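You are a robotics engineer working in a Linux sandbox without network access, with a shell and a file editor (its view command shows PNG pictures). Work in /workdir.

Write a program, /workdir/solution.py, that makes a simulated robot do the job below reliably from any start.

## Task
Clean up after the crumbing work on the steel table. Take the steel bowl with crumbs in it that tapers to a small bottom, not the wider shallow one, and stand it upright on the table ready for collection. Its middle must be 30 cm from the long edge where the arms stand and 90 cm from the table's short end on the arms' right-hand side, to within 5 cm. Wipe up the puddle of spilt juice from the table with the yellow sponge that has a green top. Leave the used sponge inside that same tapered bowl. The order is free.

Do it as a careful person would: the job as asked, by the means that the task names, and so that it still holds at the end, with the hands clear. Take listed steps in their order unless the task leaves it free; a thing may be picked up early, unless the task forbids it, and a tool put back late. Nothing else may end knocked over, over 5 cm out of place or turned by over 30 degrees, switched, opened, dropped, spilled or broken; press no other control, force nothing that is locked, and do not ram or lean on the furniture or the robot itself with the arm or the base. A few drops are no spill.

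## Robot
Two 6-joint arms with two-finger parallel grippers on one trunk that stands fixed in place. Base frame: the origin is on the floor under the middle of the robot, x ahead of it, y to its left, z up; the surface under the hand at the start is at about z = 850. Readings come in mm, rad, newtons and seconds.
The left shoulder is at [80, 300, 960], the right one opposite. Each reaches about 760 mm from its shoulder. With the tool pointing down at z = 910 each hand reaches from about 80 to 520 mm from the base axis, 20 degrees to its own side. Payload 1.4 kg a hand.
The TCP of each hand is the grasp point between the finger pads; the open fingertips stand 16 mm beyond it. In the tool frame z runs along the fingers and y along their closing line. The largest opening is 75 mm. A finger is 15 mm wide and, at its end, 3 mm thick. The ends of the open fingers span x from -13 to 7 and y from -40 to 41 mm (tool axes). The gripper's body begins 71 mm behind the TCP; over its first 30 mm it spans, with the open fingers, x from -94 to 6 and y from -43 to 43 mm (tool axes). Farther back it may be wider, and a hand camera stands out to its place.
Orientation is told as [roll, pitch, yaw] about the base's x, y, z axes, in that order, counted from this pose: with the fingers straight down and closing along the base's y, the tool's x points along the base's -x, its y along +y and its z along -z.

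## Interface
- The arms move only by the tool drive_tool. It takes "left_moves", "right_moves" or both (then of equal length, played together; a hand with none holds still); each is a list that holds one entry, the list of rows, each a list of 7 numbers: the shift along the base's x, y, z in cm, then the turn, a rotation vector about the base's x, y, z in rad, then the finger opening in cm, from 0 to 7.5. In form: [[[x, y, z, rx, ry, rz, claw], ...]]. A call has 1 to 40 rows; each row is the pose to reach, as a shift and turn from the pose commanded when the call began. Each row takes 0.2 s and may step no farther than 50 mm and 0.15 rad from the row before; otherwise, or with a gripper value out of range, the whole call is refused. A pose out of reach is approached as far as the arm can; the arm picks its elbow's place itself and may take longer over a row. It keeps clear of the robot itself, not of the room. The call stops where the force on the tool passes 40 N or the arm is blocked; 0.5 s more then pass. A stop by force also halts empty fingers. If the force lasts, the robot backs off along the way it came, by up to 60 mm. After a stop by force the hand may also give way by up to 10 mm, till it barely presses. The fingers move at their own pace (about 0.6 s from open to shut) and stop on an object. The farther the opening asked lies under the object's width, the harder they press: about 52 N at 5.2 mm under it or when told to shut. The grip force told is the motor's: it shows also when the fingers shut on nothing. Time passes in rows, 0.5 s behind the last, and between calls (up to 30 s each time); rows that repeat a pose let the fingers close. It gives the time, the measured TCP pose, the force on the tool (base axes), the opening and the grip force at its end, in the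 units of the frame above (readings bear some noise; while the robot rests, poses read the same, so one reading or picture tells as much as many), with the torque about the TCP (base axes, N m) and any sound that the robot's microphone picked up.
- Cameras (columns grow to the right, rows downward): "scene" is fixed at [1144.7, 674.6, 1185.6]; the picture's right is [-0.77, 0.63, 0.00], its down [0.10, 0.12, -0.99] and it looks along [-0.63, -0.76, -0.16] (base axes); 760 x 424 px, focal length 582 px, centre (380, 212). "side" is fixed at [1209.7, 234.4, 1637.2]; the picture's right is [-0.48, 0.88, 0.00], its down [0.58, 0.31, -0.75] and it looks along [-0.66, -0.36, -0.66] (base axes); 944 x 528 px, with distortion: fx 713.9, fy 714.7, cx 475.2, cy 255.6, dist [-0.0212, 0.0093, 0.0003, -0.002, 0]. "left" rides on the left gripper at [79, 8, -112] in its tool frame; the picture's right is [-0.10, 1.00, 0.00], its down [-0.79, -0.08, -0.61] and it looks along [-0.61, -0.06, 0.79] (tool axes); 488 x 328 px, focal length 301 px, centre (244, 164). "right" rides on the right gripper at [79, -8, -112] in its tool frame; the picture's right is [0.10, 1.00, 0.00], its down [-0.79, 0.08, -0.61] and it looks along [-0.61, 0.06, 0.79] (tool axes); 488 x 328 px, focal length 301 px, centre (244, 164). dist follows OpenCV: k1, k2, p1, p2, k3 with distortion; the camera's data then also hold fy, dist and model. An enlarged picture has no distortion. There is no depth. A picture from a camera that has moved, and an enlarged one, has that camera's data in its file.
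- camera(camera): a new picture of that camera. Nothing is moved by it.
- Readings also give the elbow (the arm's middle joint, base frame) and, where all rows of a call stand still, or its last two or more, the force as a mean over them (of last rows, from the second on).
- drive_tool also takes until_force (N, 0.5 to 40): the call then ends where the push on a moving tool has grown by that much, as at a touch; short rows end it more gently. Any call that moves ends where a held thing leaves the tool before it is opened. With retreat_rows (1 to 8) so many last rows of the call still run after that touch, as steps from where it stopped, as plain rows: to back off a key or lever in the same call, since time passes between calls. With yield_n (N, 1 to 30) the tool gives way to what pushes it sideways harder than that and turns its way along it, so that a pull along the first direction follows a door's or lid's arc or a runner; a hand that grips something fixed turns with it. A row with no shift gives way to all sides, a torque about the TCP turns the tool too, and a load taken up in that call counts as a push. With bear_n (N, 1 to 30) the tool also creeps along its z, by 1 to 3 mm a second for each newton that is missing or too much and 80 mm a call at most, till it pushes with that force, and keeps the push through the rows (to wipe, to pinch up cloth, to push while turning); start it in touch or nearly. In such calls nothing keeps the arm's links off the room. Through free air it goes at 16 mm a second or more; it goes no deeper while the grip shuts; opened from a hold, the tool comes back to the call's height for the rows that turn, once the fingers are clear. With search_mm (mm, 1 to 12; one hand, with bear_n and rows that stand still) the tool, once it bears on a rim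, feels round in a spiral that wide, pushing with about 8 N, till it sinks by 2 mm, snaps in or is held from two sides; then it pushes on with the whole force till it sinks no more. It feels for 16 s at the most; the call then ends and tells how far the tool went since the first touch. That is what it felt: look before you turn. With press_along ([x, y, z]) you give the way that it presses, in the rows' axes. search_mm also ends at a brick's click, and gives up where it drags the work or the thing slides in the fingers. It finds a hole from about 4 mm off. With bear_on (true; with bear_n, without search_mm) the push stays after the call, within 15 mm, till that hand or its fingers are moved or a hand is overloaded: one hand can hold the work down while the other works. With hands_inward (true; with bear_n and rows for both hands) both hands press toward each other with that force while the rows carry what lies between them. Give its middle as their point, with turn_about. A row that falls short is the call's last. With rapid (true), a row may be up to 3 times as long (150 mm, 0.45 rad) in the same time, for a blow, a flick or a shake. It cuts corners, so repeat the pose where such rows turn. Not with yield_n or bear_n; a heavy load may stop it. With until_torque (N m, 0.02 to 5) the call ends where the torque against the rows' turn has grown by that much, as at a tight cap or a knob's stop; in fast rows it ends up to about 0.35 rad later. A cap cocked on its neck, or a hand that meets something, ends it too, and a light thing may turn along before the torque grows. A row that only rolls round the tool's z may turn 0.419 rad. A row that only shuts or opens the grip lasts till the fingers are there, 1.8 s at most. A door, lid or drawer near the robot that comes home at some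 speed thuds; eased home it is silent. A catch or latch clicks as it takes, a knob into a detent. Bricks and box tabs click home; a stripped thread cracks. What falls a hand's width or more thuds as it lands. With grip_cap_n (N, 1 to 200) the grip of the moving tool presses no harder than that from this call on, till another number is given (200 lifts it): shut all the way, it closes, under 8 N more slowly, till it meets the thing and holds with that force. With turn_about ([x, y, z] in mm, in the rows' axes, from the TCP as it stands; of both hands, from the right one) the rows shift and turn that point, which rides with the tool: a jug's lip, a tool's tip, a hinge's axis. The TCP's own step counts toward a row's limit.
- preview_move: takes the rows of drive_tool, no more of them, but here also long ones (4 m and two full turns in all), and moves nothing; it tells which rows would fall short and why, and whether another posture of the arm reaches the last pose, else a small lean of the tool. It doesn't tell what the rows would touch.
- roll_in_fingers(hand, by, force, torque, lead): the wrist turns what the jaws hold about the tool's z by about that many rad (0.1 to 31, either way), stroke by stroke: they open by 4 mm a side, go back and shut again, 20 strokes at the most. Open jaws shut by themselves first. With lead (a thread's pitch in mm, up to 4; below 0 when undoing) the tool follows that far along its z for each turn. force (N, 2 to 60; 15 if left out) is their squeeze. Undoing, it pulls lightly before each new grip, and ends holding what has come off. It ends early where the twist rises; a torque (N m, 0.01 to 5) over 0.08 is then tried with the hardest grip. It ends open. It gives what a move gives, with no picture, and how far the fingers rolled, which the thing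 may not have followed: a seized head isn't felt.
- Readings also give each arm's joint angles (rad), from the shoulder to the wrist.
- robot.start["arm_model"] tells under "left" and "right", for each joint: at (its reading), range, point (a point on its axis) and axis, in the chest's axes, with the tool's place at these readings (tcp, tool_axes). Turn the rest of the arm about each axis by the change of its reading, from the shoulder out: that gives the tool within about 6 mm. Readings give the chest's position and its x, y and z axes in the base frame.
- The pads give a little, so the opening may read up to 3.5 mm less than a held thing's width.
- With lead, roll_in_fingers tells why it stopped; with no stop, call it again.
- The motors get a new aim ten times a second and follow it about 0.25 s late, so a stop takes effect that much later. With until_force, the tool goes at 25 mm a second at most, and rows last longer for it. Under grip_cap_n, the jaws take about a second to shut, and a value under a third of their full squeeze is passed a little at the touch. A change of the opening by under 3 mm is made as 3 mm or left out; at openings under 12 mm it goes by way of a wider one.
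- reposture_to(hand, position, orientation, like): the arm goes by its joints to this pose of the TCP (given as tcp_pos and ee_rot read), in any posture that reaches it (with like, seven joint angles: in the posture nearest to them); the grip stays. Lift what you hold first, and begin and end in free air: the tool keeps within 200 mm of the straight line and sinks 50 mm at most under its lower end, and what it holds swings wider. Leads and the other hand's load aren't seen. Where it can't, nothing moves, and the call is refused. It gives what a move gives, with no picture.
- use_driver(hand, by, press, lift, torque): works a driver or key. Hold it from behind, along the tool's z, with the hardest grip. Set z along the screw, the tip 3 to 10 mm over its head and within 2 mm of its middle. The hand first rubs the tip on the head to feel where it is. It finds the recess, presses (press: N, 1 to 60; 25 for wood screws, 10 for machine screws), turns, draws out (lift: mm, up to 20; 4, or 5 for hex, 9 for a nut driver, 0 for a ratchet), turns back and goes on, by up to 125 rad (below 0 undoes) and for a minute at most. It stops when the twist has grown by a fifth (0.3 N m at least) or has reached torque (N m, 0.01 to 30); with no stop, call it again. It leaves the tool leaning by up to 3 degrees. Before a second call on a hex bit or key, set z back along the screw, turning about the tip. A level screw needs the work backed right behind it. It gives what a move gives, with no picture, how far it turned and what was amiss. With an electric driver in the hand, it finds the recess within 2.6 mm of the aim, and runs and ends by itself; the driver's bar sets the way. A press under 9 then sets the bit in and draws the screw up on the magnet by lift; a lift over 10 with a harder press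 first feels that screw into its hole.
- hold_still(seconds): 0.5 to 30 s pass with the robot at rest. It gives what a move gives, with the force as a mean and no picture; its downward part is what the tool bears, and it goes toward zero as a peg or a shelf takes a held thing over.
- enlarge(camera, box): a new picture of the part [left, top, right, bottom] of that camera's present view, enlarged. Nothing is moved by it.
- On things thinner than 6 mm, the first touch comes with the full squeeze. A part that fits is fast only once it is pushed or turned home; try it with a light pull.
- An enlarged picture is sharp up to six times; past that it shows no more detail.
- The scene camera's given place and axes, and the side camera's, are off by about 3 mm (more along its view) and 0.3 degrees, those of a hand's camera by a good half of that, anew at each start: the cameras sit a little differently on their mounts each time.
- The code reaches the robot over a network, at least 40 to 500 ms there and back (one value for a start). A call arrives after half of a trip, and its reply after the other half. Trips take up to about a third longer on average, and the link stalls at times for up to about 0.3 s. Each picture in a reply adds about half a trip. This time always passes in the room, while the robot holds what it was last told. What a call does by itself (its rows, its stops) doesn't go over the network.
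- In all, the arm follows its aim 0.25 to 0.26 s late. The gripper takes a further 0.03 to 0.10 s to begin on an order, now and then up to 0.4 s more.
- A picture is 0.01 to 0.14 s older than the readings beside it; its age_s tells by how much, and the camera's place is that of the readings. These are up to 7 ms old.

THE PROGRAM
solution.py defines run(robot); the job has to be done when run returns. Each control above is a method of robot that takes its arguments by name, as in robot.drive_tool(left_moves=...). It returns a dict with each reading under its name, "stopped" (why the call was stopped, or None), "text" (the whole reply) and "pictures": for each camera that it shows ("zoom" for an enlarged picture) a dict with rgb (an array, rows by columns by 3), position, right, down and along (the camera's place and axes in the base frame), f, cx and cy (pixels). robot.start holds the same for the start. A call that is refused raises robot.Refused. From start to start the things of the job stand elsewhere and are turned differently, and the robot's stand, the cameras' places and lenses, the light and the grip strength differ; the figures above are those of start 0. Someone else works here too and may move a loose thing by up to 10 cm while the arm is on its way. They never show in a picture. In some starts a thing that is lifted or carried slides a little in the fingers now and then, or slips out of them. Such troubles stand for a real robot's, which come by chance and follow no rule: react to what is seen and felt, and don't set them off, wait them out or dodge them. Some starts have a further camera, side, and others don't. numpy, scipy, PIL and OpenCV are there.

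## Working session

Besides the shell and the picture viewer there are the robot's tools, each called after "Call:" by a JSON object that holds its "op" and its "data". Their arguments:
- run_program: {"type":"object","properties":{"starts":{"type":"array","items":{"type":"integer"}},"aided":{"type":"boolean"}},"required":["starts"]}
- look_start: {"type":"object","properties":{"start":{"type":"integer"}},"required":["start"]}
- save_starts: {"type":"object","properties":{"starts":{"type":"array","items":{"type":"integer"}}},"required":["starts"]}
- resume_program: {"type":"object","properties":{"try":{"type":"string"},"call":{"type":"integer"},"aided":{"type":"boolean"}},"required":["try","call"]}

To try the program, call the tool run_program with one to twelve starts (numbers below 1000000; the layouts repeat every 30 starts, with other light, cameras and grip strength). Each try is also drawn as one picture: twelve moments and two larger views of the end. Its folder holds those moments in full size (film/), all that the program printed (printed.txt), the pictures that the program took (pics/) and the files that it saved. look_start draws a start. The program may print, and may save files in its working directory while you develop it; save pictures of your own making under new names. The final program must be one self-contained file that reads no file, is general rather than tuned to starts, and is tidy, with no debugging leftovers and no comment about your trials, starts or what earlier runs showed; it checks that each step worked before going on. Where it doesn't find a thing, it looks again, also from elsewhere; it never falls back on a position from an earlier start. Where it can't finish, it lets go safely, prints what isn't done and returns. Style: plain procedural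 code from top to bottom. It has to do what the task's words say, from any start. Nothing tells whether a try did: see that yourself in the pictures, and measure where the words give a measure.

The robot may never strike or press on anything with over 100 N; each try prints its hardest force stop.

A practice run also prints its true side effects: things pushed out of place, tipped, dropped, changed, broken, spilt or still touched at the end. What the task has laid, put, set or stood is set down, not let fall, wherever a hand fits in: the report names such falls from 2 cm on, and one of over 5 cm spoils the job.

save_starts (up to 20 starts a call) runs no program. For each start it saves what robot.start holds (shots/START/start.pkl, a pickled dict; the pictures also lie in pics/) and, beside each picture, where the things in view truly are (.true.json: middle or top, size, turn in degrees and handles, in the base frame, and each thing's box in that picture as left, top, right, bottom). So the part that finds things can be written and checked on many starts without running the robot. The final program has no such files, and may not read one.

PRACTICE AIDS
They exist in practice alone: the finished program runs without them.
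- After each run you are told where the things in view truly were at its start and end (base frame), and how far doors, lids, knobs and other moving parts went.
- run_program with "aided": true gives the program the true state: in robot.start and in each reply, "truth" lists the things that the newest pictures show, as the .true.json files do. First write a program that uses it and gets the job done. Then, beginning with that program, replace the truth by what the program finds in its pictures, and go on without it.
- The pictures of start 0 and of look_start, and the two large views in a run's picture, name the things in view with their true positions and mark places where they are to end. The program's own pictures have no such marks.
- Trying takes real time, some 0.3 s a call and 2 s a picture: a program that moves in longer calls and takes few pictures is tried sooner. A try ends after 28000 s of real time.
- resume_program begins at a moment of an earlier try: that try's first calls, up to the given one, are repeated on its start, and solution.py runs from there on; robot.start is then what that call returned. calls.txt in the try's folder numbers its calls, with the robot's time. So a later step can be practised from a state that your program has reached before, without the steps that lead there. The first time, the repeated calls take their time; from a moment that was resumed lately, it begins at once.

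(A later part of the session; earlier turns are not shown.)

```bash
cd /workdir; cat src/a_motion.py src/b_vision.py
```

```text
import cv2
import numpy as np
from scipy import ndimage, optimize
from scipy.spatial.transform import Rotation

GOAL_FROM_EDGE, GOAL_FROM_END = 300.0, 900.0
TABLE_Z = 850.0
UP = np.array([0.0, 0.0, 1.0])
TOOL_DOWN = np.diag([-1.0, 1.0, -1.0])
ARM_BASE = {"left": np.array([60.0, 300.0]), "right": np.array([60.0, -300.0])}
SHOULDER_OUT, SHOULDER_Z = 20.0, 960.0
UPPER_ARM, FOREARM, WRIST_LINK, ELBOW_BEND = 264.0, 252.2, 73.7, 0.2402
WRIST_TO_TCP = np.array([44.5, 0.0, 166.5])
JOINT_LOW = np.array([-2.4, -1.0, 0.55, -1.48, -1.4, -2.0])
JOINT_HIGH = np.array([2.4, 1.9, 2.75, 1.5, 1.4, 2.0])
JOINT_LAG = np.array([0.0035, 0.0105, 0.007, 0.0075, 0.0065, 0.006])
OPEN = 75.0

arms = {}


def turn(vector):
    return Rotation.from_rotvec(vector).as_matrix()


def turn_between(start, end):
    return Rotation.from_matrix(end @ start.T).as_rotvec()


def heading(yaw):
    return np.array([np.cos(yaw), np.sin(yaw), 0.0])


def bearing(hand, point):
    x, y = point[:2] - ARM_BASE[hand]
    return np.arctan2(y, x)


def tool_axes(yaw, lean, roll=0.0, side=0.0):
    """Axes of a tool whose fingers lean from straight down towards the heading yaw."""
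    return Rotation.from_euler("ZYX", [yaw, -lean, side]).as_matrix() @ TOOL_DOWN @ turn([0, 0, roll])


def joints_of(hand, position, axes):
    """The six joint angles for a tool pose; an arm that is too short comes out stretched."""
    wrist = position - axes @ WRIST_TO_TCP
    yaw = bearing(hand, wrist)
    fingers = turn([0, 0, -yaw]) @ axes[:, 2]
    side, lean = np.arcsin(np.clip(fingers[1], -1, 1)), np.arctan2(fingers[0], -fingers[2])
    rest = tool_axes(yaw, lean, 0, side).T @ axes
    out = np.linalg.norm(wrist[:2] - ARM_BASE[hand]) - SHOULDER_OUT - WRIST_LINK * np.sin(lean)
    up = wrist[2] - SHOULDER_Z + WRIST_LINK * np.cos(lean)
    fold = np.arccos(np.clip((out**2 + up**2 - UPPER_ARM**2 - FOREARM**2) / (2 * UPPER_ARM * FOREARM), -1, 1))
    shoulder = np.arctan2(out, up) - np.arctan2(FOREARM * np.sin(fold), UPPER_ARM + FOREARM * np.cos(fold))
    elbow = fold + ELBOW_BEND
    return np.array([yaw, shoulder, elbow, np.pi - shoulder - elbow - lean, side, np.arctan2(rest[1, 0], rest[0, 0])])


def pose_of(hand, joints):
    yaw, shoulder, elbow, pitch, side, roll = joints
    fore, lean = shoulder + elbow - ELBOW_BEND, np.pi - shoulder - elbow - pitch
    out = SHOULDER_OUT + UPPER_ARM * np.sin(shoulder) + FOREARM * np.sin(fore) + WRIST_LINK * np.sin(lean)
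    up = SHOULDER_Z + UPPER_ARM * np.cos(shoulder) + FOREARM * np.cos(fore) - WRIST_LINK * np.cos(lean)
    axes = tool_axes(yaw, lean, roll, side)
    return np.append(ARM_BASE[hand], up) + out * heading(yaw) + axes @ WRIST_TO_TCP, axes


def reaches(hand, position, axes):
    joints = joints_of(hand, position, axes)
    return bool(np.all(joints > JOINT_LOW) and np.all(joints < JOINT_HIGH))


def note(reply):
    """Keep the readings of a reply."""
    for hand, arm in arms.items():
        if hand + "_tcp_pos" in reply:
            arm["position"] = np.array(reply[hand + "_tcp_pos"], float)
            arm["axes"] = Rotation.from_euler("xyz", reply[hand + "_ee_rot"]).as_matrix() @ TOOL_DOWN
            arm["width"] = reply[hand + "_width"]
            arm["angles"] = list(reply[hand + "_joint angles"])
    return reply


def send(robot, hand, aims, **options):
    """Command the poses one row each; False if the robot ended the move early."""
    arm = arms[hand]
    poses = [arm["aim"]]
    for position, axes in aims:
        last_position, last_axes = poses[-1]
        swing = turn_between(last_axes, axes)
        steps = int(max(np.linalg.norm(position - last_position) / 48, np.linalg.norm(swing) / 0.145)) + 1
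        poses += [(last_position + (position - last_position) * k / steps, turn(swing * k / steps) @ last_axes)
                  for k in range(1, steps + 1)]
    for first in range(1, len(poses), 40):
        origin, origin_axes = poses[first - 1]
        part = poses[first:first + 40]
        rows = [[*((p - origin) / 10).tolist(), *turn_between(origin_axes, a).tolist(), arm["claw"] / 10] for p, a in part]
        reply = note(robot.drive_tool(**{hand + "_moves": [rows]}, **options))
        arm["aim"] = part[-1]
        if reply["stopped"] or "out of reach" in reply["text"]:
            arm.update({"aim": (arm["position"], arm["axes"]), "aim known": False, "sag": 0.0})
            return False
    return True


def move(robot, hand, *poses, pace=35.0, sag=0.0):
    """Take the tool through the poses on straight lines; False if the robot ended the move early.

    Each joint is aimed ahead by its friction lag, and by the sag that a load gives it.
    """
    arm = arms[hand]
    start = arm["position"]
    path = [joints_of(hand, start, arm["axes"])]
    for position, axes in poses:
        begin, end = path[-1], joints_of(hand, position, axes)
        steps = int(max(np.linalg.norm(position - start) / pace, np.abs(end - begin).max() / 0.11)) + 2
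        for k in range(1, steps + 1):
            share = k / steps - 0.6 * np.sin(2 * np.pi * k / steps) / (2 * np.pi)
            joints = begin + share * (end - begin)
            on_line = (start + share * (position - start), pose_of(hand, joints)[1])
            path.append(joints_of(hand, *on_line) if reaches(hand, *on_line) else joints)
        start = position
    push, aims = np.zeros(6), []
    for k in range(1, len(path)):
        push = np.clip(push + (path[k] - path[k - 1]) / 0.003, -1, 1)
        ahead = push * JOINT_LAG + arm["sag"] + (sag - arm["sag"]) * k / (len(path) - 1)
        aims.append(pose_of(hand, path[k] + ahead))
    arm["sag"] = sag
    return send(robot, hand, aims)


def set_claw(robot, hand, opening, **options):
    arms[hand]["claw"] = opening
    return send(robot, hand, [arms[hand]["aim"]] * 3, **options)


def find_aim(robot, hand):
    """Make the commanded pose known again by naming it outright; the hand is in free air."""
    arm = arms[hand]
    position, axes = pose_of(hand, np.clip(joints_of(hand, arm["position"], arm["axes"]), JOINT_LOW, JOINT_HIGH))
    try:
        note(robot.reposture_to(hand=hand, position=position.tolist(), like=arm["angles"],
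                                orientation=Rotation.from_matrix(axes @ TOOL_DOWN).as_euler("xyz").tolist()))
        arm["aim"], arm["aim known"] = (position, axes), True
    except robot.Refused:
        pass


def wake(robot):
    for hand in ARM_BASE:
        arms[hand] = {"claw": OPEN, "aim known": False, "sag": 0.0, "offsets": np.zeros(6)}
    note(robot.start if "left_tcp_pos" in robot.start else robot.hold_still(seconds=0.5))
    for arm in arms.values():
        arm["aim"] = arm["home"] = (arm["position"], arm["axes"])


# Cameras. A view's error is six numbers: how far its pivot truly lies from where it is read, and
# how far it is truly turned about that pivot. A hand camera's pivot is the TCP.

HAND_SLACK = np.array([4.0, 4.0, 4.0, 0.02, 0.02, 0.02])
FIXED_SLACK = np.array([3.0, 3.0, 3.0, 0.005, 0.005, 0.005])
JOINT_SLACK = np.array([0.02, 0.04, 0.045, 0.06, 0.03, 0.04])
chance = np.random.default_rng(0)


def pose_error(hand, position, axes, offsets):
    joints = joints_of(hand, position, axes)
    (position, axes), (true_position, true_axes) = pose_of(hand, joints), pose_of(hand, joints + offsets)
    return np.r_[true_position - position, turn_between(axes, true_axes)]


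def joint_error(view, offsets):
    """The error of a hand's view if the joints are that far off, the TCP reading nearly true in the home pose."""
    at_home = pose_error(view["hand"], *arms[view["hand"]]["home"], offsets)
    return pose_error(view["hand"], view["pivot"], view["axes"], offsets) - np.r_[0.8 * at_home[:3], 0, 0, 0]


def make_view(picture, hand=None):
    view = dict(picture, error=np.zeros(6), hand=hand, free=np.ones(picture["rgb"].shape[:2], bool),
                slack=HAND_SLACK if hand else FIXED_SLACK, blur=4.0 if hand else max(2.0, picture["f"] / 500),
                pivot=arms[hand]["position"] if hand else np.array(picture["position"]))
    if hand:
        view["axes"] = arms[hand]["axes"]
        gap = arms[hand]["width"] / 2
        finger = np.array([(x, gap + y, z) for x, y, z in [
            (-14, -2, 18), (9, -2, 18), (-14, 5, 18), (9, 5, 18), (9, -2, -60), (9, 27, -45), (9, 29, -72),
            (-94, -2, -55), (-94, 14, -55), (-45, -2, -18)]])
        body = np.array([(x, y, z) for x in (-94, 8) for y in (-70, 70) for z in (-58, -85)])
        for part in (finger, finger * [1, -1, 1], body):
            view["free"] &= ~silhouette(view, view["pivot"] + part @ view["axes"].T, 3)
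        view["error"] = joint_error(view, arms[hand]["offsets"])
    return view


def project(view, points, error=None):
    """Array coordinates (column, row) of points; with a stack of errors, points is a stack of sets."""
    error = view["error"] if error is None else error
    if np.any(error):
        points = view["pivot"] + (points - view["pivot"] - error[..., None, :3]) @ turn(error[..., 3:])
    seen = (points - view["position"]) @ np.array([view["right"], view["down"], view["along"]]).T
    depth = np.maximum(seen[..., 2], 1e-3)
    x, y = np.clip(seen[..., 0] / depth, -9, 9), np.clip(seen[..., 1] / depth, -9, 9)
    if "dist" in view:
        k1, k2, p1, p2, k3 = view["dist"]
        r = x * x + y * y
        bend = 1 + r * (k1 + r * (k2 + r * k3))
        x, y = x * bend + 2 * p1 * x * y + p2 * (r + 2 * x * x), y * bend + p1 * (r + 2 * y * y) + 2 * p2 * x * y
    pixels = np.stack([view["cx"] - 0.5 + view["f"] * x, view["cy"] - 0.5 + view.get("fy", view["f"]) * y], -1)
    return np.clip(pixels, -8000, 8000)


def eye(view):
    return view["pivot"] + view["error"][:3] + turn(view["error"][3:]) @ (view["position"] - view["pivot"])


def unproject(view, pixels, height):
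    """Where the rays through these pixels meet the level plane at that height."""
    lens = np.array([[view["f"], 0, view["cx"] - 0.5], [0, view.get("fy", view["f"]), view["cy"] - 0.5], [0, 0, 1]])
    flat = cv2.undistortPoints(np.array(pixels, float).reshape(-1, 1, 2), lens, np.array(view.get("dist", np.zeros(5))))[:, 0]
    rays = (flat[:, :1] * view["right"] + flat[:, 1:] * view["down"] + view["along"]) @ turn(view["error"][3:]).T
    return eye(view) + rays * (height - eye(view)[2]) / np.minimum(rays[:, 2:], -1e-3)


def sample(image, pixels):
    """Bilinear values of an image at pixels, zero outside it."""
    flat = pixels.reshape(-1, 2).astype(np.float32)
    padded = np.zeros((-(-len(flat) // 1000) * 1000, 2), np.float32)
    padded[:len(flat)] = flat
    values = cv2.remap(image.astype(np.float32, copy=False), padded.reshape(-1, 1000, 2), None, cv2.INTER_LINEAR)
    return values.reshape(len(padded), -1)[:len(flat)].reshape(pixels.shape[:-1] + image.shape[2:])


def silhouette(view, points, grow=0):
    mask = np.zeros(view["rgb"].shape[:2], np.uint8)
    cv2.fillConvexPoly(mask, cv2.convexHull(np.round(project(view, points)).astype(np.int32)), 1)
    return cv2.dilate(mask, np.ones((2 * grow + 1, 2 * grow + 1), np.uint8)) > 0


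def edge_field(view, blur):
    """Edge strength (0 to 1) times the doubled angle of the edge, so that its polarity drops out."""
    fields = view.setdefault("edges", {})
    if not fields:
        shade = cv2.GaussianBlur(np.log(view["rgb"].astype(np.float32) + 12), (0, 0), 0.8)
        gy, gx = np.gradient(shade, axis=(0, 1))
        doubled = np.dstack([(gx * gx - gy * gy).mean(2), (2 * gx * gy).mean(2)])
        size = np.sqrt(np.linalg.norm(doubled, axis=2)) + 1e-6
        floor = 0.012 + 2 * np.percentile(size, 30)
        strength = (size / np.hypot(cv2.dilate(size, np.ones((3, 3), np.uint8)), floor)) ** 3 * view["free"]
        fields[0] = doubled * (strength / size**2)[..., None].astype(np.float32)
    if blur not in fields:
        fields[blur] = cv2.GaussianBlur(fields[0], (0, 0), blur) * np.sqrt(1 + blur**2)
    return fields[blur]


def edge_support(view, outline, blur):
    """How well each point of outlines (pixels, on the last but one axis) lies along an edge."""
    along = np.gradient(outline, axis=-2)
    x, y = along[..., 0], along[..., 1]
    field = sample(edge_field(view, blur), outline)
    return (field[..., 0] * (y * y - x * x) - field[..., 1] * 2 * x * y) / (x * x + y * y + 1e-9)


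def climb(score, start, spread, rounds=8, count=300):
    """Maximise a score of many parameter sets at once by drawing them ever closer round the best."""
    best, middle, scatter = start, start, spread if np.ndim(spread) == 2 else np.diag(np.square(spread))
    for _ in range(rounds):
        tries = np.vstack([best, chance.multivariate_normal(middle, scatter, count, check_valid="ignore")])
        top = tries[np.argsort(-score(tries))[:count // 8]]
        scatter = 0.25 * scatter + 0.75 * (top - middle).T @ (top - middle) / len(top)
        best, middle = top[0], top.mean(0)
    return best, scatter


# The bowls

RIM_RADIUS, RIM_HEIGHT, MOUTH_RADIUS = 104.0, 60.5, 92.0
TAPERED = [(RIM_RADIUS, RIM_HEIGHT), (MOUTH_RADIUS, RIM_HEIGHT)]
SHALLOW = [(115.3, 50.5), (107.0, 50.5)]


def circles(shape, count=64):
    angles = np.arange(count) * 2 * np.pi / count
    return np.array([np.stack([r * np.cos(angles), r * np.sin(angles), np.full(count, TABLE_Z + h)], 1) for r, h in shape])


def guess_error(view, guess):
    """A guess is x and y of a thing, then what is to be added to the view's error in height and attitude."""
    zero = np.zeros(guess.shape[:-1] + (1,))
    return view["error"] + np.concatenate([zero, zero, guess[..., 2:5], zero], -1)


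def rim_pixels(view, guesses, shape, count):
    points = circles(shape, count).reshape(-1, 3) + guesses[:, None, :3] * [1, 1, 0]
    return project(view, points, guess_error(view, guesses)).reshape(len(guesses), len(shape), count, 2)


def rim_score(view, guesses, shape, blur, count):
    support = edge_support(view, rim_pixels(view, guesses, shape, count), blur).mean((1, 2))
    return support - 0.006 * np.square(guesses[:, 2:] / view["slack"][2:5]).sum(1)


def rim_guesses(view, low, high, shape, apart, number):
    """The most likely guesses for a bowl with its middle between the corners low and high."""
    count = int(np.clip(np.prod(np.subtract(high, low)) / (3 if view["hand"] else 12), 4000, 60000))
    guesses = np.hstack([chance.uniform(low, high, (count, 2)), chance.normal(0, view["slack"][2:5], (count, 3))])
    scores = np.concatenate([rim_score(view, part, shape, view["blur"], 24) for part in np.array_split(guesses, count // 4000)])
    best = []
    for _ in range(number):
        best.append(guesses[np.argmax(scores)])
        scores[np.linalg.norm(guesses[:, :2] - best[-1][:2], axis=1) < apart] = -9
    return best


def fit_rim(view, near, within, shape=TAPERED):
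    """The best match for a bowl's flange with its middle within that distance of a place."""
    def score(guesses, blur, count):
        return rim_score(view, guesses, shape, blur, count) - (np.abs(guesses[:, :2] - near[:2]).max(1) > within + 10)

    found = []
    for guess in rim_guesses(view, near[:2] - within, near[:2] + within, shape, 12, 10):
        scatter = np.r_[8, 8, view["slack"][2:5] * 0.5]
        for blur in (view["blur"], view["blur"] / 2, 0):
            guess, scatter = climb(lambda tries: score(tries, blur, 48), guess, scatter, 6, 200)
            scatter = scatter * 3
        found.append(guess)
    guess = found[np.argmax(score(np.array(found), 0, 160))]
    guess, _ = climb(lambda tries: score(tries, 0, 160), guess, np.r_[1, 1, view["slack"][2:5] * 0.15])
    pixels = rim_pixels(view, guess[None], shape, 160)[0]
    visible = sample(view["free"], pixels) > 0.5
    return {"middle": np.append(guess[:2], TABLE_Z), "error": guess_error(view, guess),
            "match": edge_support(view, pixels, 0)[visible].sum() / max(visible.sum(), 0.55 * visible.size)}
```

```bash
cd /workdir; cat src/c_table.py src/d_sponge.py
```

```text
# The table

def find_edge(view, axis, inside, outside, stretch):
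    """The first long straight edge of the table top on the way from inside to outside along a base axis.

    It is sought over a stretch of the other axis. Gives the view, the axis and the pixels of its ends, or None.
    """
    run = np.linspace(*stretch, 120)
    places = np.arange(inside, outside, -1.5)
    slopes = np.linspace(-0.14, 0.14, 71) if view["hand"] else np.linspace(-0.04, 0.04, 33)
    lines = np.full((len(places), len(slopes), len(run), 3), TABLE_Z)
    lines[..., axis] = places[:, None, None] + slopes[:, None] * (run - run.mean())
    lines[..., 1 - axis] = run
    pixels = project(view, lines)
    length = np.linalg.norm(np.gradient(pixels, axis=2), axis=3) * (sample(view["free"], pixels) > 0.9)
    evidence = edge_support(view, pixels, 0) * length
    support = evidence.sum(2) / np.maximum(length.sum(2), 130)
    strong = np.flatnonzero(support.max(1) > (0.33 if view["hand"] else 0.25))
    if len(strong) == 0:
        return None
    near = support[strong[0]:strong[0] + 8]
    place, slope = np.unravel_index(np.argmax(near), near.shape)
    share = np.cumsum(np.maximum(evidence[strong[0] + place, slope], 0))
    return view, axis, pixels[strong[0] + place, slope, np.searchsorted(share, share[-1] * np.array([0.1, 0.9]))]


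def edge_place(edge):
    view, axis, pixels = edge
    return np.median(unproject(view, np.linspace(*pixels, 3), TABLE_Z)[:, axis])


def agreeing(edges):
    """The largest group among several sightings of one edge that put it in about the same place."""
    edges = [edge for edge in edges if edge]
    groups = [[other for other in edges if abs(edge_place(other) - edge_place(edge)) < 50] for edge in edges]
    return max(groups, key=len, default=[])


def fit_corner(edges):
    """The table's near right corner and its yaw, fitted along with the arms' joint offsets and each view's own error."""
    views = list({id(view): view for view, _, _ in edges}.values())

    def misfit(guess):
        corner, gaps = np.append(guess[:2], TABLE_Z), [guess[2:3] / 0.02, guess[3:]]
        offsets = dict(zip(arms, guess[3:15].reshape(2, 6) * JOINT_SLACK))
        for view, error in zip(views, guess[15:].reshape(-1, 6)):
            view["error"] = error * FIXED_SLACK + (joint_error(view, offsets[view["hand"]]) if view["hand"] else 0)
        for view, axis, pixels in edges:
            normal = np.cross(corner - eye(view), heading(guess[2] + (1 - axis) * np.pi / 2))
            rays = unproject(view, pixels, TABLE_Z) - eye(view)
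            gaps.append(view["f"] * (rays @ normal) / np.linalg.norm(rays, axis=1) / np.linalg.norm(normal))
        return np.concatenate(gaps)

    rough = [np.median([edge_place(edge) for edge in edges if edge[1] == axis]) for axis in (0, 1)]
    fit = optimize.least_squares(misfit, np.r_[rough, np.zeros(13 + 6 * len(views))], loss="soft_l1", f_scale=2.0, x_scale="jac")
    for arm, offsets in zip(arms.values(), fit.x[3:15].reshape(2, 6)):
        arm["offsets"] = offsets * JOINT_SLACK
    return np.append(fit.x[:2], TABLE_Z), fit.x[2]


# The sponge and the juice

SPONGE_SIZE = np.array([93.7, 64.0, 31.5])
SPONGE_PAD, SPONGE_ROUNDING = 8.0, 9.0
SPONGE_RESTS = (0.0, np.pi / 2, np.pi)
JUICE_GRID = 2.0


def tints(view):
    """How much redder than green, and greener than blue, each pixel is than the bare steel."""
    if "tints" not in view:
        shade = np.log(cv2.GaussianBlur(view["rgb"].astype(np.float32), (0, 0), 1.0) + 12)
        tint = shade[..., :2] - shade[..., 1:]
        lit = view["free"] & (shade.mean(2) > np.percentile(shade.mean(2), 40))
        grey = lit & (tint[..., 1] < np.percentile(tint[lit][:, 1], 20) + 0.12)
        view["tints"] = np.moveaxis(tint - np.median(tint[grey], 0), 2, 0)
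    return view["tints"]


def sponge_colours(view):
    """For green and for yellow: 1 where a pixel has that colour, -1 where not, 0 where the hand is in the way."""
    red, warm = tints(view)
    green = np.clip((-red - 0.11) / 0.05, -1, 1)
    yellow = np.clip(np.minimum(warm - 0.42, 1.5 * (warm - 1.6 * red - 0.1)) / 0.1, -1, 1)
    return green * view["free"], np.minimum(yellow, -green) * view["free"]


def sponge_parts(rest):
    """Corner points of the green pad and of the yellow body of a sponge that lies rolled by rest about its length."""
    angles = (np.arange(4)[:, None] + [0.02, 0.35, 0.65, 0.98]).ravel() * np.pi / 2
    arc = np.stack([np.cos(angles), np.sin(angles)], 1)
    outline = np.sign(arc) * (SPONGE_SIZE[:2] / 2 - SPONGE_ROUNDING) + SPONGE_ROUNDING * arc
    top = SPONGE_SIZE[2] / 2
    parts = np.array([[(x, y, z) for x, y in outline for z in levels]
                      for levels in ((top - SPONGE_PAD, top), (-top, top - SPONGE_PAD))]) @ turn([rest, 0, 0]).T
    return parts + [0, 0, TABLE_Z - parts[..., 2].min()]


def sponge_scores(view, colours, origin, guesses, rest):
    """Pixels that agree less pixels that don't, for guesses of x, y, the view's error (as for a bowl) and yaw."""
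    parts = sponge_parts(rest)
    spin = turn(guesses[:, 5:] * UP)
    points = parts.reshape(-1, 3) @ spin.transpose(0, 2, 1) + guesses[:, None, :3] * [1, 1, 0]
    pixels = np.round((project(view, points, guess_error(view, guesses)) - origin) * 8).astype(np.int32)
    pad_in_front = np.sum((eye(view) - points[:, 0]) * (spin @ turn([rest, 0, 0])[:, 2]), 1) > 0
    scores = []
    for outlines, in_front in zip(pixels.reshape(len(guesses), 2, -1, 2), pad_in_front):
        masks = np.zeros((2, *colours[0].shape), np.uint8)
        for part in (1, 0) if in_front else (0, 1):
            hull = cv2.convexHull(outlines[part])
            cv2.fillConvexPoly(masks[part], hull, 1, shift=3)
            cv2.fillConvexPoly(masks[1 - part], hull, 0, shift=3)
        scores.append(sum(cv2.mean(colour, mask)[0] * cv2.countNonZero(mask) for colour, mask in zip(colours, masks)))
    return np.array(scores)


def find_sponge(view, low, high, rests=SPONGE_RESTS):
    """The sponge as it lies on the table with its middle between the corners low and high, or None."""
    green, yellow = sponge_colours(view)
    coloured = cv2.morphologyEx(((green > 0) | (yellow > 0.9)).astype(np.uint8), cv2.MORPH_OPEN, np.ones((3, 3), np.uint8))
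    count, labels, boxes, middles = cv2.connectedComponentsWithStats(cv2.dilate(coloured, np.ones((3, 3), np.uint8)))
    spots = unproject(view, middles, TABLE_Z + 22)
    areas = boxes[:, 4] * np.sum(np.square(spots - eye(view)), 1) / view["f"] ** 2
    greens = areas * ndimage.mean(green > 0, labels, np.arange(count))
    greens[np.any(spots[:, :2] < low, 1) | np.any(spots[:, :2] > high, 1) | (areas < 700) | (areas > 60000)] = 0
    blob = 1 + np.argmax(np.append(greens[1:], 0))
    if blob == count or greens[blob] < 100:
        return None
    left, top, width, height, _ = boxes[blob]
    pad = int(25 * view["f"] / np.linalg.norm(spots[blob] - eye(view)))
    origin = np.maximum([left - pad, top - pad], 0)
    window = np.s_[origin[1]:top + height + pad, origin[0]:left + width + pad]
    colours = [np.ascontiguousarray(green[window]), 0.5 * yellow[window]]
    full = sum(np.maximum(colour, 0)[labels[window] == blob].sum() for colour in colours)
    slack, doubt = view["slack"][2:5], 0.002 if view["hand"] else 0.03

    def score(guesses, rest):
        return sponge_scores(view, colours, origin, guesses, rest) / full - doubt * np.square(guesses[:, 2:5] / slack).sum(1)

    def refine(guess, rest, spread, rounds):
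        guess, _ = climb(lambda tries: score(tries, rest), guess, spread, rounds, 140)
        return score(guess[None], rest)[0], rest, guess

    fits = []
    for _ in range(4):
        rough = []
        for rest in rests:
            guesses = chance.normal(np.r_[spots[blob, :2], 0, 0, 0, 0], np.r_[10, 10, slack / 2, 9], (500, 6))
            rough.append(refine(guesses[np.argmax(score(guesses, rest))], rest, np.r_[6, 6, slack, 0.2], 6))
        _, rest, guess = max(rough, key=lambda fit: fit[0])
        fits.append(refine(guess, rest, np.r_[3, 3, slack / 2, 0.05], 16))
        if fits[-1][0] > 0.9:
            break
    match, rest, guess = max(fits, key=lambda fit: fit[0])
    if match < 0.45:
        return None
    _, width, height = np.abs(turn([rest, 0, 0]) @ SPONGE_SIZE)
    return {"middle": np.append(guess[:2], TABLE_Z), "yaw": guess[5], "rest": rest, "width": width, "height": height,
            "error": guess_error(view, guess), "match": match}


def sponge_in_bowl(view, bowl):
    """Whether the sponge shows within the bowl's rim without standing out over it."""
    view["error"] = bowl["error"]
    green, yellow = sponge_colours(view)
    coloured = ndimage.binary_opening((green > 0.5) | (yellow > 0.9), iterations=2)
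    rim = silhouette(view, circles(TAPERED)[0] + bowl["middle"] * [1, 1, 0])
    labels, _ = ndimage.label(coloured)
    sponge = np.isin(labels, labels[rim & coloured & (green > 0.5)])
    return (sponge & rim).sum() > max(0.015 * rim.sum(), 3 * (sponge & ~rim).sum())


def bowl_body(middle, shape=TAPERED):
    radius, height = shape[0]
    return circles([(radius + 10, height + 5), (radius - 25, -5)], 24).reshape(-1, 3) + middle * [1, 1, 0]


def find_juice(view, low, high, bowls, least):
    """The patches of juice of at least that area between the corners low and high, each as a grid of table points."""
    red, warm = tints(view)
    green, yellow = sponge_colours(view)
    bare = view["free"] & ~ndimage.binary_dilation((green > 0.9) | (yellow > 0.9), iterations=3)
    for body in bowls:
        if np.all((body - eye(view)) @ view["along"] > 0):
            bare &= ~silhouette(view, body, 3)
    wet = bare & (red > 0.08) & (warm > 0.4 * red) & (warm < 1.8 * red) & (view["rgb"].max(2) > 50)
    grid = np.stack(np.meshgrid(*(np.arange(a, b, JUICE_GRID) for a, b in zip(low, high)), [TABLE_Z]), -1)[:, :, 0]
    wet = sample(ndimage.binary_opening(wet, np.ones((2, 2))), project(view, grid)) > 0.5
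    labels, _ = ndimage.label(ndimage.binary_dilation(wet, iterations=3))
    areas = np.bincount(labels[wet]) * JUICE_GRID**2
    return [grid[wet & (labels == label)] for label in np.flatnonzero(areas >= least)]
```

```bash
cd /workdir; cat src/e_look.py
```

```text
# Finding things

REACH_LOW, REACH_HIGH = np.array([200.0, -750.0]), np.array([900.0, 750.0])
TRAVEL_Z = 985.0
NO_POINTS = np.zeros((0, 3))
fixed_views = {}
known = {}


def apart(one, other):
    return np.linalg.norm((one - other)[..., :2], axis=-1)


def look(robot, camera):
    picture = robot.camera(camera=camera)["pictures"][camera]
    return make_view(picture, camera if camera in arms else None)


def look_closely(robot, camera, point, radius):
    """An enlarged picture of a fixed camera round a point, or None if the point is out of its view."""
    view = fixed_views[camera]
    size, middle = np.array(view["rgb"].shape[1::-1]), project(view, point)
    if np.any(middle < 0) or np.any(middle > size):
        return None
    half = np.minimum(size / size[0] * radius * view["f"] / np.linalg.norm(point - eye(view)), size / 2)
    middle = np.clip(middle, half, size - half)
    box = np.r_[middle - half, middle + half].round().astype(int).tolist()
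    return make_view(robot.enlarge(camera=camera, box=box)["pictures"]["zoom"])


def raised(hand, position, axes, height):
    """The pose lifted to that height, and drawn in as far as the arm needs for it."""
    position = np.append(position[:2], max(position[2], height))
    for _ in range(30):
        if joints_of(hand, position, axes)[2] > JOINT_LOW[2]:
            break
        position = position - 5 * heading(bearing(hand, position))
    return position, axes


def travel(robot, hand, position, axes, height=TRAVEL_Z):
    """Go to a pose by way of the free air over the things on the table."""
    arm = arms[hand]
    way = []
    if arm["position"][2] < height - 15:
        way.append(raised(hand, arm["position"], arm["axes"], height))
    if not arm["aim known"]:
        if way:
            move(robot, hand, way.pop())
        find_aim(robot, hand)
    if position[2] < height - 15:
        way.append(raised(hand, position, axes, height))
    return move(robot, hand, *way, (position, axes), pace=45)


def park(robot, hand):
    position = np.array([280.0, 1.4 * ARM_BASE[hand][1], 995.0])
    if apart(arms[hand]["position"], position) > 20:
        travel(robot, hand, position, TOOL_DOWN)


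def use(robot, hand):
    """Get the other hand out of this one's way."""
    park(robot, "left" if hand == "right" else "right")


def look_over(robot, hand, point):
    """A hand's view of a point, taken from above and with the point just off the fingertips."""
    use(robot, hand)
    yaw = bearing(hand, point)
    for lean in np.radians(np.arange(20, 52, 2)):
        axes = tool_axes(yaw, lean)
        lens = axes @ [79, 0, -112]
        position = point - lens - (1000 + lens[2] - point[2]) * np.tan(lean + 0.45) * heading(yaw)
        position[2] = 1000
        if reaches(hand, position, axes):
            travel(robot, hand, position, axes)
            break
    return look(robot, hand)


def nearer_hand(point):
    return min(ARM_BASE, key=lambda hand: np.linalg.norm(point[:2] - ARM_BASE[hand]))


def search_views(robot, likely=()):
    """Ever more views of the table: from the fixed cameras, then from the hands, beginning at the likely points."""
    for camera in fixed_views:
        fixed_views[camera] = look(robot, camera)
        yield camera, fixed_views[camera]
    sweep = [np.array([x, y, TABLE_Z]) for y in (-150, -400, 150, 400) for x in (420, 620)]
    for point in [*likely, *sweep]:
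        hand = nearer_hand(point)
        yield hand, look_over(robot, hand, point)


def measure_table(robot):
    """Find the table's near edge and its right end, and from them the goal for the bowl."""
    fronts = [find_edge(look(robot, camera), 0, 480, 170, (-600, 550)) for camera in fixed_views]
    for hand, base in ARM_BASE.items():
        fronts.append(find_edge(look(robot, hand), 0, 480, 170, 1.4 * base[1] + np.array([-200, 200])))
    fronts, ends = agreeing(fronts), []
    if not fronts:
        return
    near = known["edge"] = np.median([edge_place(edge) for edge in fronts])
    for back, y, yaw in ((70, -680, -0.45), (100, -745, -0.1), (100, -620, -0.1), (90, -720, -0.8), (50, -560, -0.45)):
        travel(robot, "right", *raised("right", np.array([near - back, y, 975]), tool_axes(yaw, 0.47), 975))
        ends.append(find_edge(look(robot, "right"), 1, y + 150, y - 300, (near + 10, near + 420)))
        if len(agreeing(ends)) > 1:
            break
    ends = agreeing(ends)
    for end in ends:
        fronts.append(find_edge(end[0], 0, near + 70, near - 70, edge_place(end) + np.array([20, 300])))
    if ends:
        corner, yaw = fit_corner(ends + [edge for edge in fronts if edge])
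        known["edge"], known["goal"] = corner[0], corner + turn([0, 0, yaw]) @ [GOAL_FROM_EDGE, GOAL_FROM_END, 0]


def tapered_bowl(view, near, within):
    """The middle of the tapered bowl near a place; None if there is none, or if the shallow bowl fits better."""
    if view:
        bowl = fit_rim(view, near, within)
        if bowl["match"] > (0.38 if view["hand"] else 0.27):
            if bowl["match"] > fit_rim(view, bowl["middle"], 60 if view["hand"] else 110, SHALLOW)["match"]:
                return bowl["middle"]
    return None


def watch_bowl(robot):
    """The middle of the tapered bowl as a fixed camera sees it near its last known place, or None."""
    for camera in fixed_views:
        middle = tapered_bowl(look_closely(robot, camera, known["bowl"] + 40 * UP, 240), known["bowl"], 125)
        if middle is not None:
            return middle
    return None


def likely_rims(view, shape, number):
    """Fits of a bowl's flange, best first, anywhere in a fixed camera's view or in the middle of a hand's."""
    if view["hand"]:
        return [fit_rim(view, unproject(view, [view["cx"], view["cy"] - 40], TABLE_Z + RIM_HEIGHT)[0], 150, shape)]
    fits = [fit_rim(view, guess, 50, shape) for guess in rim_guesses(view, REACH_LOW, REACH_HIGH, shape, 110, number)]
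    return sorted(fits, key=lambda fit: -fit["match"])


def locate_bowl(robot):
    """Search the table for the tapered bowl; False if it is nowhere to be seen."""
    for camera, view in search_views(robot, [known["bowl"]] if "bowl" in known else []):
        for fit in likely_rims(view, TAPERED, 5)[:3]:
            closer = view if view["hand"] else look_closely(robot, camera, fit["middle"] + 40 * UP, 170)
            middle = tapered_bowl(closer, fit["middle"], 50)
            if middle is not None:
                known["bowl"] = middle
                return True
    return False


def locate_shallow_bowl(robot):
    """Search the table for the shallow bowl, in order to keep off it."""
    other = bowl_body(known["bowl"])
    for camera, view in search_views(robot, [known["bowl"] + (0, y, 0) for y in (-380, 380)]):
        view["free"] &= ~silhouette(view, other, 3)
        best = likely_rims(view, SHALLOW, 12)[0]
        closer = None if view["hand"] else look_closely(robot, camera, best["middle"] + 40 * UP, 200)
        if closer:
            closer["free"] &= ~silhouette(closer, other, 3)
            best = fit_rim(closer, best["middle"], 130, SHALLOW)
        if best["match"] > (0.34 if view["hand"] else 0.24):
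            known["shallow"] = best["middle"]
            return


def bowl_bodies():
    return [bowl_body(known[name], shape) for name, shape in (("bowl", TAPERED), ("shallow", SHALLOW)) if name in known]


def locate_sponge(robot):
    """Search the table for the sponge; False if it is nowhere to be seen."""
    for camera, view in search_views(robot, [known["sponge"]["middle"]] if "sponge" in known else []):
        sponge = find_sponge(view, (known["edge"] - 40, REACH_LOW[1]), REACH_HIGH)
        if sponge and camera in fixed_views:
            view = look_closely(robot, camera, sponge["middle"] + 15 * UP, 170)
            sponge = view and find_sponge(view, sponge["middle"][:2] - 80, sponge["middle"][:2] + 80)
        if sponge:
            known["sponge"] = sponge
            return True
    return False


def largest_puddle(view):
    return max(find_juice(view, (known["edge"] + 35, -600), (800, 600), bowl_bodies(), 250), key=len, default=None)


def locate_puddle(robot):
    """Search for the puddle, also on the side of the bowl that the fixed cameras can't see, and note its points."""
    hand = nearer_hand(known["bowl"])
    for _, view in search_views(robot, [known["bowl"] - 130 * heading(bearing(hand, known["bowl"]))]):
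        glimpse = largest_puddle(view)
        if glimpse is not None:
            points = largest_puddle(look_over(robot, nearer_hand(glimpse.mean(0)), glimpse.mean(0)))
            if points is not None:
                known["puddle"] = known["juice"] = points
                return


def wet_points(robot, hand):
    """The juice that the hand sees in and round the puddle's place."""
    puddle = known["puddle"]
    view = look_over(robot, hand, puddle.mean(0))
    low, high = np.maximum(puddle.min(0)[:2] - 70, (known["edge"] + 35, -np.inf)), puddle.max(0)[:2] + 70
    return np.vstack([NO_POINTS, *find_juice(view, low, high, bowl_bodies(), 40)])
```

```bash
cd /workdir; cat src/f_work.py
```

```text
# Carrying the bowl

BOWL_LEANS = np.radians([48, 54, 60])
BOWL_GRIP_RADIUS, BOWL_GRIP_HEIGHT = 87.0, 51.0
BOWL_CLAW, BOWL_LIFT = 50.0, 18.0


def as_read(position, axes, error):
    """The pose to command so that a hand with that error truly takes the given one."""
    return position - error[:3], turn(-error[3:]) @ axes


def bowl_grip(hand, middle, lean):
    """The pose with one finger inside the bowl's near wall and one outside it."""
    yaw = bearing(hand, middle)
    axes = tool_axes(yaw, lean, np.pi / 2 if hand == "right" else -np.pi / 2)
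    return middle - BOWL_GRIP_RADIUS * heading(yaw) + BOWL_GRIP_HEIGHT * UP + 10 * axes[:, 0], axes


def holds_bowl_at(hand, middle, lean, margin):
    position, axes = bowl_grip(hand, middle, lean)
    return all(reaches(hand, position + shift, axes) for shift in (0, 30 * UP + margin * heading(bearing(hand, middle))))


def bowl_lean(hand, middle):
    """The least lean at which the hand reaches the bowl, or None."""
    return next((lean for lean in BOWL_LEANS if holds_bowl_at(hand, middle, lean, 0)), None)


def backed_off(position, axes, rise):
    """The pose drawn back along the fingers till it lies that much higher."""
    return position + rise * axes[:, 2] / axes[2, 2], axes


def face_bowl(robot, hand):
    """Bring the open hand up to the bowl and look at it afresh. Gives the hand camera's fit of it, or None."""
    use(robot, hand)
    arms[hand]["claw"] = BOWL_CLAW
    just_located = False
    for _ in range(4):
        expected = known["bowl"]
        lean = bowl_lean(hand, expected)
        if lean is None:
            break
        travel(robot, hand, *backed_off(*bowl_grip(hand, expected, lean), 57), height=965)
        watched = watch_bowl(robot)
        if watched is not None and apart(watched, expected) > 25:
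            known["bowl"] = watched
            continue
        view = look(robot, hand)
        bowl = fit_rim(view, expected if watched is None else watched, 40 if watched is None else 25)
        if bowl["match"] > (0.36 if watched is None and not just_located else 0.27):
            known["bowl"] = bowl["middle"] if watched is None else (bowl["middle"] + watched) / 2
            known["stowed"] = sponge_in_bowl(view, bowl)
            if known["stowed"] and "sponge" in known:
                known["sponge"]["middle"] = known["bowl"]
            return dict(bowl, lean=lean, watched=watched)
        just_located = locate_bowl(robot)
        if not just_located:
            break
    return None


def bowl_shift(robot, bowl):
    """How far a fixed camera sees the bowl moved since a hand faced it; zero if it has stayed."""
    watched = watch_bowl(robot)
    if watched is None or bowl["watched"] is None or apart(watched, bowl["watched"]) < 15:
        return np.zeros(3)
    known["bowl"] = watched
    return watched - bowl["watched"]


def bear_along(robot, hand, poses):
    """Carry a load through the poses, learning how far it makes the joints sag; False if it slipped or was stopped."""
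    arm = arms[hand]
    sag, width = 0.0, arm["width"]
    for position, axes in poses:
        for _ in range(4):
            if not move(robot, hand, (position, axes), pace=22, sag=sag) or abs(arm["width"] - width) > 1.5:
                return False
            short = joints_of(hand, position, axes) - joints_of(hand, arm["position"], arm["axes"])
            sag = np.clip(sag + short * [0, 0.9, 0.9, 0.9, 0.9, 0.9], -0.1, 0.1)
            if arm["position"][2] > position[2] - 6:
                break
    return True


def carry_bowl(robot, hand, bowl, target):
    """Take the bowl that the hand faces by its wall, carry it just over the table and set it down at the target."""
    arm = arms[hand]
    start = bowl["middle"]
    position, axes = as_read(*bowl_grip(hand, start, bowl["lean"]), bowl["error"])
    if move(robot, hand, backed_off(position, axes, 33), (position, axes), pace=12):
        set_claw(robot, hand, 0.0)
    if arm["claw"] == 0 and 5 < arm["width"] < 22:
        way = []
        for middle in np.linspace(start, start + target - known["bowl"], int(apart(target, start) / 130) + 2):
            swing = turn([0, 0, bearing(hand, middle) - bearing(hand, start)])
            way.append((middle + swing @ (position - start), swing @ axes))
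        if bear_along(robot, hand, [(position + BOWL_LIFT * UP, axes) for position, axes in way]):
            move(robot, hand, way[-1], pace=4)
        elif arm["width"] > 5:
            move(robot, hand, min(way, key=lambda pose: apart(pose[0], arm["position"])), pace=4)
        known["bowl"] = np.append(arm["position"][:2], TABLE_Z) + BOWL_GRIP_RADIUS * heading(bearing(hand, arm["position"]))
    set_claw(robot, hand, BOWL_CLAW)
    move(robot, hand, backed_off(arm["position"], arm["axes"], 57), pace=15)


def bring_bowl(robot, hand, target, within):
    """Get the bowl to the target, changing hands if need be. Gives the last fit of it there, or None."""
    for _ in range(8):
        way = np.linspace(known["bowl"], target, 41)
        stops = {each: [way[0], *(stop for stop in way if holds_bowl_at(each, stop, BOWL_LEANS[0], 20))][-1]
                 for each in arms if bowl_lean(each, known["bowl"]) is not None}
        if not stops:
            break
        if apart(known["bowl"], target) > within or hand not in stops:
            hand = min(stops, key=lambda each: apart(stops[each], target) - 5 * (each == hand))
        bowl = face_bowl(robot, hand)
        if bowl and apart(known["bowl"], target) < within:
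            return bowl
        if bowl and apart(known["bowl"], stops[hand]) > 10:
            carry_bowl(robot, hand, bowl, stops[hand])
    return None


# Handling the sponge

WIPE_LEAN = np.radians(35)
SPONGE_SQUEEZE, WIPE_PRESS, WIPE_PASSES = 12.0, 10.0, 3


def sponge_grip(sponge, middle, yaw, lean):
    """The pose with the fingers on the long sides of the sponge, were it to lie there with that heading."""
    return middle + (15 + 0.3 * sponge["height"]) * UP - 8 * heading(yaw), tool_axes(yaw, lean)


def holds_sponge_at(hand, sponge, middle, yaw, lean, margin):
    position, axes = sponge_grip(sponge, middle, yaw, lean)
    out = margin * heading(bearing(hand, middle))
    return all(reaches(hand, position + shift, axes) for shift in (out + 40 * UP, -out, 75 * UP - 40 * heading(yaw)))


def sponge_yaw(hand, sponge, lean, margin):
    """A heading along the sponge at which the hand reaches it with that lean and stays off the bowl, or None."""
    middle = sponge["middle"]
    for yaw in sorted(sponge["yaw"] + np.array([0, np.pi]), key=lambda yaw: -np.cos(yaw - bearing(hand, middle))):
        clear = apart(middle, known["bowl"]) < 60 or apart(middle - 130 * heading(yaw), known["bowl"]) > 125
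        if clear and holds_sponge_at(hand, sponge, middle, yaw, lean, margin):
            return yaw
    return None


def let_go(robot, hand):
    set_claw(robot, hand, OPEN, grip_cap_n=200)
    move(robot, hand, raised(hand, arms[hand]["position"], arms[hand]["axes"], TABLE_Z + 105), pace=15)


def sponge_between_fingers(robot, hand):
    """Whether the sponge still lies where the open hand was steered to."""
    sponge = known["sponge"]
    seen = find_sponge(look(robot, hand), sponge["middle"][:2] - 130, sponge["middle"][:2] + 130, [sponge["rest"]])
    return bool(seen) and apart(seen["middle"], sponge["middle"]) < 25


def take_sponge(robot, hand, yaw, lean):
    """Steer the fingers round the sponge by the hand camera and grip it; False if that failed."""
    use(robot, hand)
    arm, sponge = arms[hand], known["sponge"]
    arm["claw"] = OPEN
    position, axes = sponge_grip(sponge, sponge["middle"], yaw, lean)
    rise = 75
    travel(robot, hand, position + (rise + 0.7 * (sponge["height"] - SPONGE_SIZE[2])) * UP - 40 * heading(yaw), axes)
    for _ in range(9):
        sponge = find_sponge(look(robot, hand), sponge["middle"][:2] - 130, sponge["middle"][:2] + 130)
        if not sponge:
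            return False
        yaw += (sponge["yaw"] - yaw + np.pi / 2) % np.pi - np.pi / 2
        known["sponge"] = sponge = dict(sponge, yaw=yaw)
        if not holds_sponge_at(hand, sponge, sponge["middle"], yaw, lean, -5):
            return False
        position, axes = as_read(*sponge_grip(sponge, sponge["middle"], yaw, lean), sponge["error"])
        along, across, _ = (position - arm["position"]) @ turn([0, 0, yaw])
        if rise == 32 and abs(across) < 2 and abs(along) < 8:
            break
        rise = 32 if rise < 75 and np.hypot(along, across) < 12 else 45
        move(robot, hand, (position + (rise + 0.7 * (sponge["height"] - SPONGE_SIZE[2])) * UP, axes), pace=12)
    else:
        return False
    if move(robot, hand, (position, axes), pace=6) and sponge_between_fingers(robot, hand):
        set_claw(robot, hand, 0.0, grip_cap_n=SPONGE_SQUEEZE)
        if 0.4 * sponge["width"] < arm["width"] < sponge["width"] + 4:
            sponge["grip"] = (arm["position"] - sponge["middle"], arm["axes"], yaw)
            known["stowed"] = False
            return True
    let_go(robot, hand)
    return False


def sponge_pose(middle, yaw):
    """The pose that puts the held sponge on the table with that middle and heading."""
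    offset, axes, taken_at = known["sponge"]["grip"]
    swing = turn([0, 0, yaw - taken_at])
    return middle + swing @ offset, swing @ axes


def move_sponge(robot, hand, *poses, pace):
    """Move the hand that holds the sponge, and keep track of the sponge; False if it is no longer held."""
    held = move(robot, hand, *poses, pace=pace) and arms[hand]["width"] > 0.3 * known["sponge"]["width"]
    known["sponge"]["middle"] = np.append(arms[hand]["position"][:2], TABLE_Z)
    return held


def hold_sponge_over(robot, hand, middle, yaw):
    """Lift the held sponge, over the rim if the bowl is near its way, and bring it above that place."""
    arm = arms[hand]
    near_bowl = apart(np.linspace(known["sponge"]["middle"], middle, 20), known["bowl"]).min() < RIM_RADIUS + 70
    position, axes = sponge_pose(middle, yaw)
    height = position[2] + (RIM_HEIGHT + 24 if near_bowl else 18)
    known["sponge"]["yaw"] = yaw
    return move_sponge(robot, hand, raised(hand, arm["position"], arm["axes"], height),
                       raised(hand, position, axes, height), pace=25)


def set_sponge_at(robot, hand, middle, yaw):
    return hold_sponge_over(robot, hand, middle, yaw) and move_sponge(robot, hand, sponge_pose(middle, yaw), pace=8)


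def hand_over(robot, hand):
    """Have either hand lay the sponge so that this one can take it for wiping."""
    sponge = known["sponge"]
    shifts = [np.array([x, y, 0]) for x in range(-240, 241, 30) for y in range(-240, 241, 30)]
    spots = [spot for spot in sponge["middle"] + sorted(shifts, key=np.linalg.norm)
             if spot[0] > known["edge"] + 65 and apart(spot, known["bowl"]) > 220 and np.all(apart(spot, known["juice"]) > 65)]
    for lean in np.radians([35, 20, 5, 50, -10]):
        for helper in arms:
            yaw = sponge_yaw(helper, sponge, lean, 15)
            for spot in spots if yaw is not None else []:
                for turned in bearing(hand, spot) + np.radians([0, 20, -20, 180, 200, 160, 220, 140]):
                    if (holds_sponge_at(helper, sponge, spot, turned, lean, 20)
                            and sponge_yaw(hand, dict(sponge, middle=spot, yaw=turned), WIPE_LEAN, 40) is not None):
                        if take_sponge(robot, helper, yaw, lean):
                            set_sponge_at(robot, helper, spot, turned)
                            let_go(robot, helper)
                        return


def wipe(robot, hand):
    """Rub the held sponge over the juice in overlapping lanes; False if that was cut short."""
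    yaw = bearing(hand, known["juice"].mean(0))
    frame = turn([0, 0, yaw])
    low, high = (known["juice"] @ frame).min(0), (known["juice"] @ frame).max(0)
    width = known["sponge"]["width"]
    inset = np.minimum([5, width / 2 - 22, 0], (high - low) / 2 - [20, 8, 0])
    low, high = low + inset, high - inset
    lanes = np.linspace(low[1], high[1], int((high[1] - low[1]) / (0.45 * width)) + 2)
    ends = [low[0], high[0]]
    stops = [frame @ [along, lane, TABLE_Z] for k, lane in enumerate(lanes) for along in ends[::-1 if k % 2 else 1]]
    if not set_sponge_at(robot, hand, stops[0], yaw):
        return False
    for _ in range(WIPE_PASSES):
        if not move_sponge(robot, hand, *[sponge_pose(stop - WIPE_PRESS * UP, yaw) for stop in stops], pace=14):
            return False
        stops.reverse()
    return True


# The job

def room_at(hand, spots):
    """By how much a bowl at these spots would be farther off than it has to be for wiping and for taking the sponge."""
    keep_off = [(known["shallow"][None], 225)] if "shallow" in known else []
    if apart(known["sponge"]["middle"], known["bowl"]) > 60:
        keep_off.append((known["sponge"]["middle"][None], 200))
    if len(known["puddle"]):
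        points = known["puddle"][::9]
        behind = -heading(bearing(hand, points.mean(0)))
        keep_off += [(points + distance * behind, 165) for distance in (0, 60, 120, 180)]
    room = [apart(spots[:, None], points).min(1) - distance for points, distance in keep_off]
    return np.min([np.full(len(spots), 45), *room], 0)


def choose_spot(hand):
    """Where the bowl is to wait: near where it stands, out of the way, and where the hand can put the sponge in it."""
    spots = np.array([(x, y, TABLE_Z) for x in np.arange(known["edge"] + 140, 750, 10) for y in range(-550, 551, 10)])
    spots = np.vstack([known["bowl"], spots])
    merit = room_at(hand, spots) - 0.08 * apart(spots, known["bowl"])
    merit[0] += 40
    for spot in spots[np.argsort(-merit)]:
        margin = 10 if apart(spot, known["bowl"]) == 0 else 30
        if (holds_bowl_at(hand, spot, BOWL_LEANS[0], 20)
                and holds_sponge_at(hand, known["sponge"], spot + 45 * UP, bearing(hand, spot), WIPE_LEAN, margin)):
            return spot
    return known["bowl"]


def stow_sponge(robot, hand, bowl):
    """Lay the held sponge on the bottom of the bowl, following the bowl if it is moved; else lay it back."""
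    origin = known["sponge"]["middle"], known["sponge"]["yaw"]
    shift = bowl_shift(robot, bowl)
    for _ in range(3):
        middle = bowl["middle"] + shift
        yaw = bearing(hand, middle)
        if not holds_sponge_at(hand, known["sponge"], middle + 45 * UP, yaw, WIPE_LEAN, -10):
            break
        if not hold_sponge_over(robot, hand, middle, yaw):
            return
        shift = bowl_shift(robot, bowl)
        if apart(bowl["middle"] + shift, middle) < 15:
            move_sponge(robot, hand, sponge_pose(middle, yaw), pace=8)
            return
    set_sponge_at(robot, hand, *origin)


def wipe_and_stow(robot, hand):
    """One go at the work with the sponge: make room, take it, wipe, lay it in the bowl and look at the outcome."""
    bowl = bring_bowl(robot, hand, choose_spot(hand), 25)
    if bowl and len(known["juice"]):
        known["juice"] = np.vstack([known["juice"], wet_points(robot, hand)])
        known["puddle"] = np.vstack([known["puddle"], known["juice"]])
    if not bowl or apart(choose_spot(hand), known["bowl"]) > 45:
        return
    yaw = sponge_yaw(hand, known["sponge"], WIPE_LEAN, 15)
    if yaw is None:
        hand_over(robot, hand)
        yaw = sponge_yaw(hand, known["sponge"], WIPE_LEAN, 15)
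    if yaw is None or not take_sponge(robot, hand, yaw, WIPE_LEAN):
        return
    wiped = len(known["juice"]) > 0 and not bowl_shift(robot, bowl).any() and wipe(robot, hand)
    if wiped or len(known["juice"]) == 0:
        stow_sponge(robot, hand, bowl)
    let_go(robot, hand)
    if wiped:
        known["juice"] = wet_points(robot, hand)
    face_bowl(robot, hand)


def stand_bowl(robot, hand):
    """Bring the bowl to its goal, take the hands away and see that it is still there."""
    bowl = bring_bowl(robot, hand, known["goal"], 18)
    for each in arms:
        park(robot, each)
    if bowl:
        bowl_shift(robot, bowl)
    known["placed"] = apart(known["bowl"], known["goal"]) < 25


def clean_up(robot):
    for hand in arms:
        park(robot, hand)
    measure_table(robot)
    park(robot, "right")
    if "edge" not in known or not locate_bowl(robot):
        return
    locate_shallow_bowl(robot)
    locate_puddle(robot)
    hand = nearer_hand(known["puddle"].mean(0) if len(known["puddle"]) else known["bowl"])
    for tries_left in range(10, 0, -1):
        sponge_work = len(known["juice"]) > 0 or not known["stowed"]
        if sponge_work and tries_left > 2 and ("sponge" in known and known["stowed"] or locate_sponge(robot)):
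            known["placed"] = False
            wipe_and_stow(robot, hand)
        elif "goal" in known and not known["placed"]:
            stand_bowl(robot, hand)
        else:
            return


def run(robot):
    wake(robot)
    fixed_views.clear()
    fixed_views.update({name: make_view(picture) for name, picture in robot.start["pictures"].items() if name not in arms})
    known.clear()
    known.update(puddle=NO_POINTS, juice=NO_POINTS, stowed=False, placed=False)
    try:
        clean_up(robot)
    except robot.Refused as refusal:
        print("The robot refused a call:", refusal)
    for hand in arms:
        if arms[hand]["claw"] == 0:
            let_go(robot, hand)
        park(robot, hand)
    undone = [what for what, done in (("wiping up the puddle", len(known["puddle"]) > 0 and len(known["juice"]) == 0),
                                      ("leaving the sponge in the bowl", known["stowed"]),
                                      ("standing the bowl in its place", known["placed"])) if not done]
    print("Not done: " + ", ".join(undone) if undone else "The job is done.")
```

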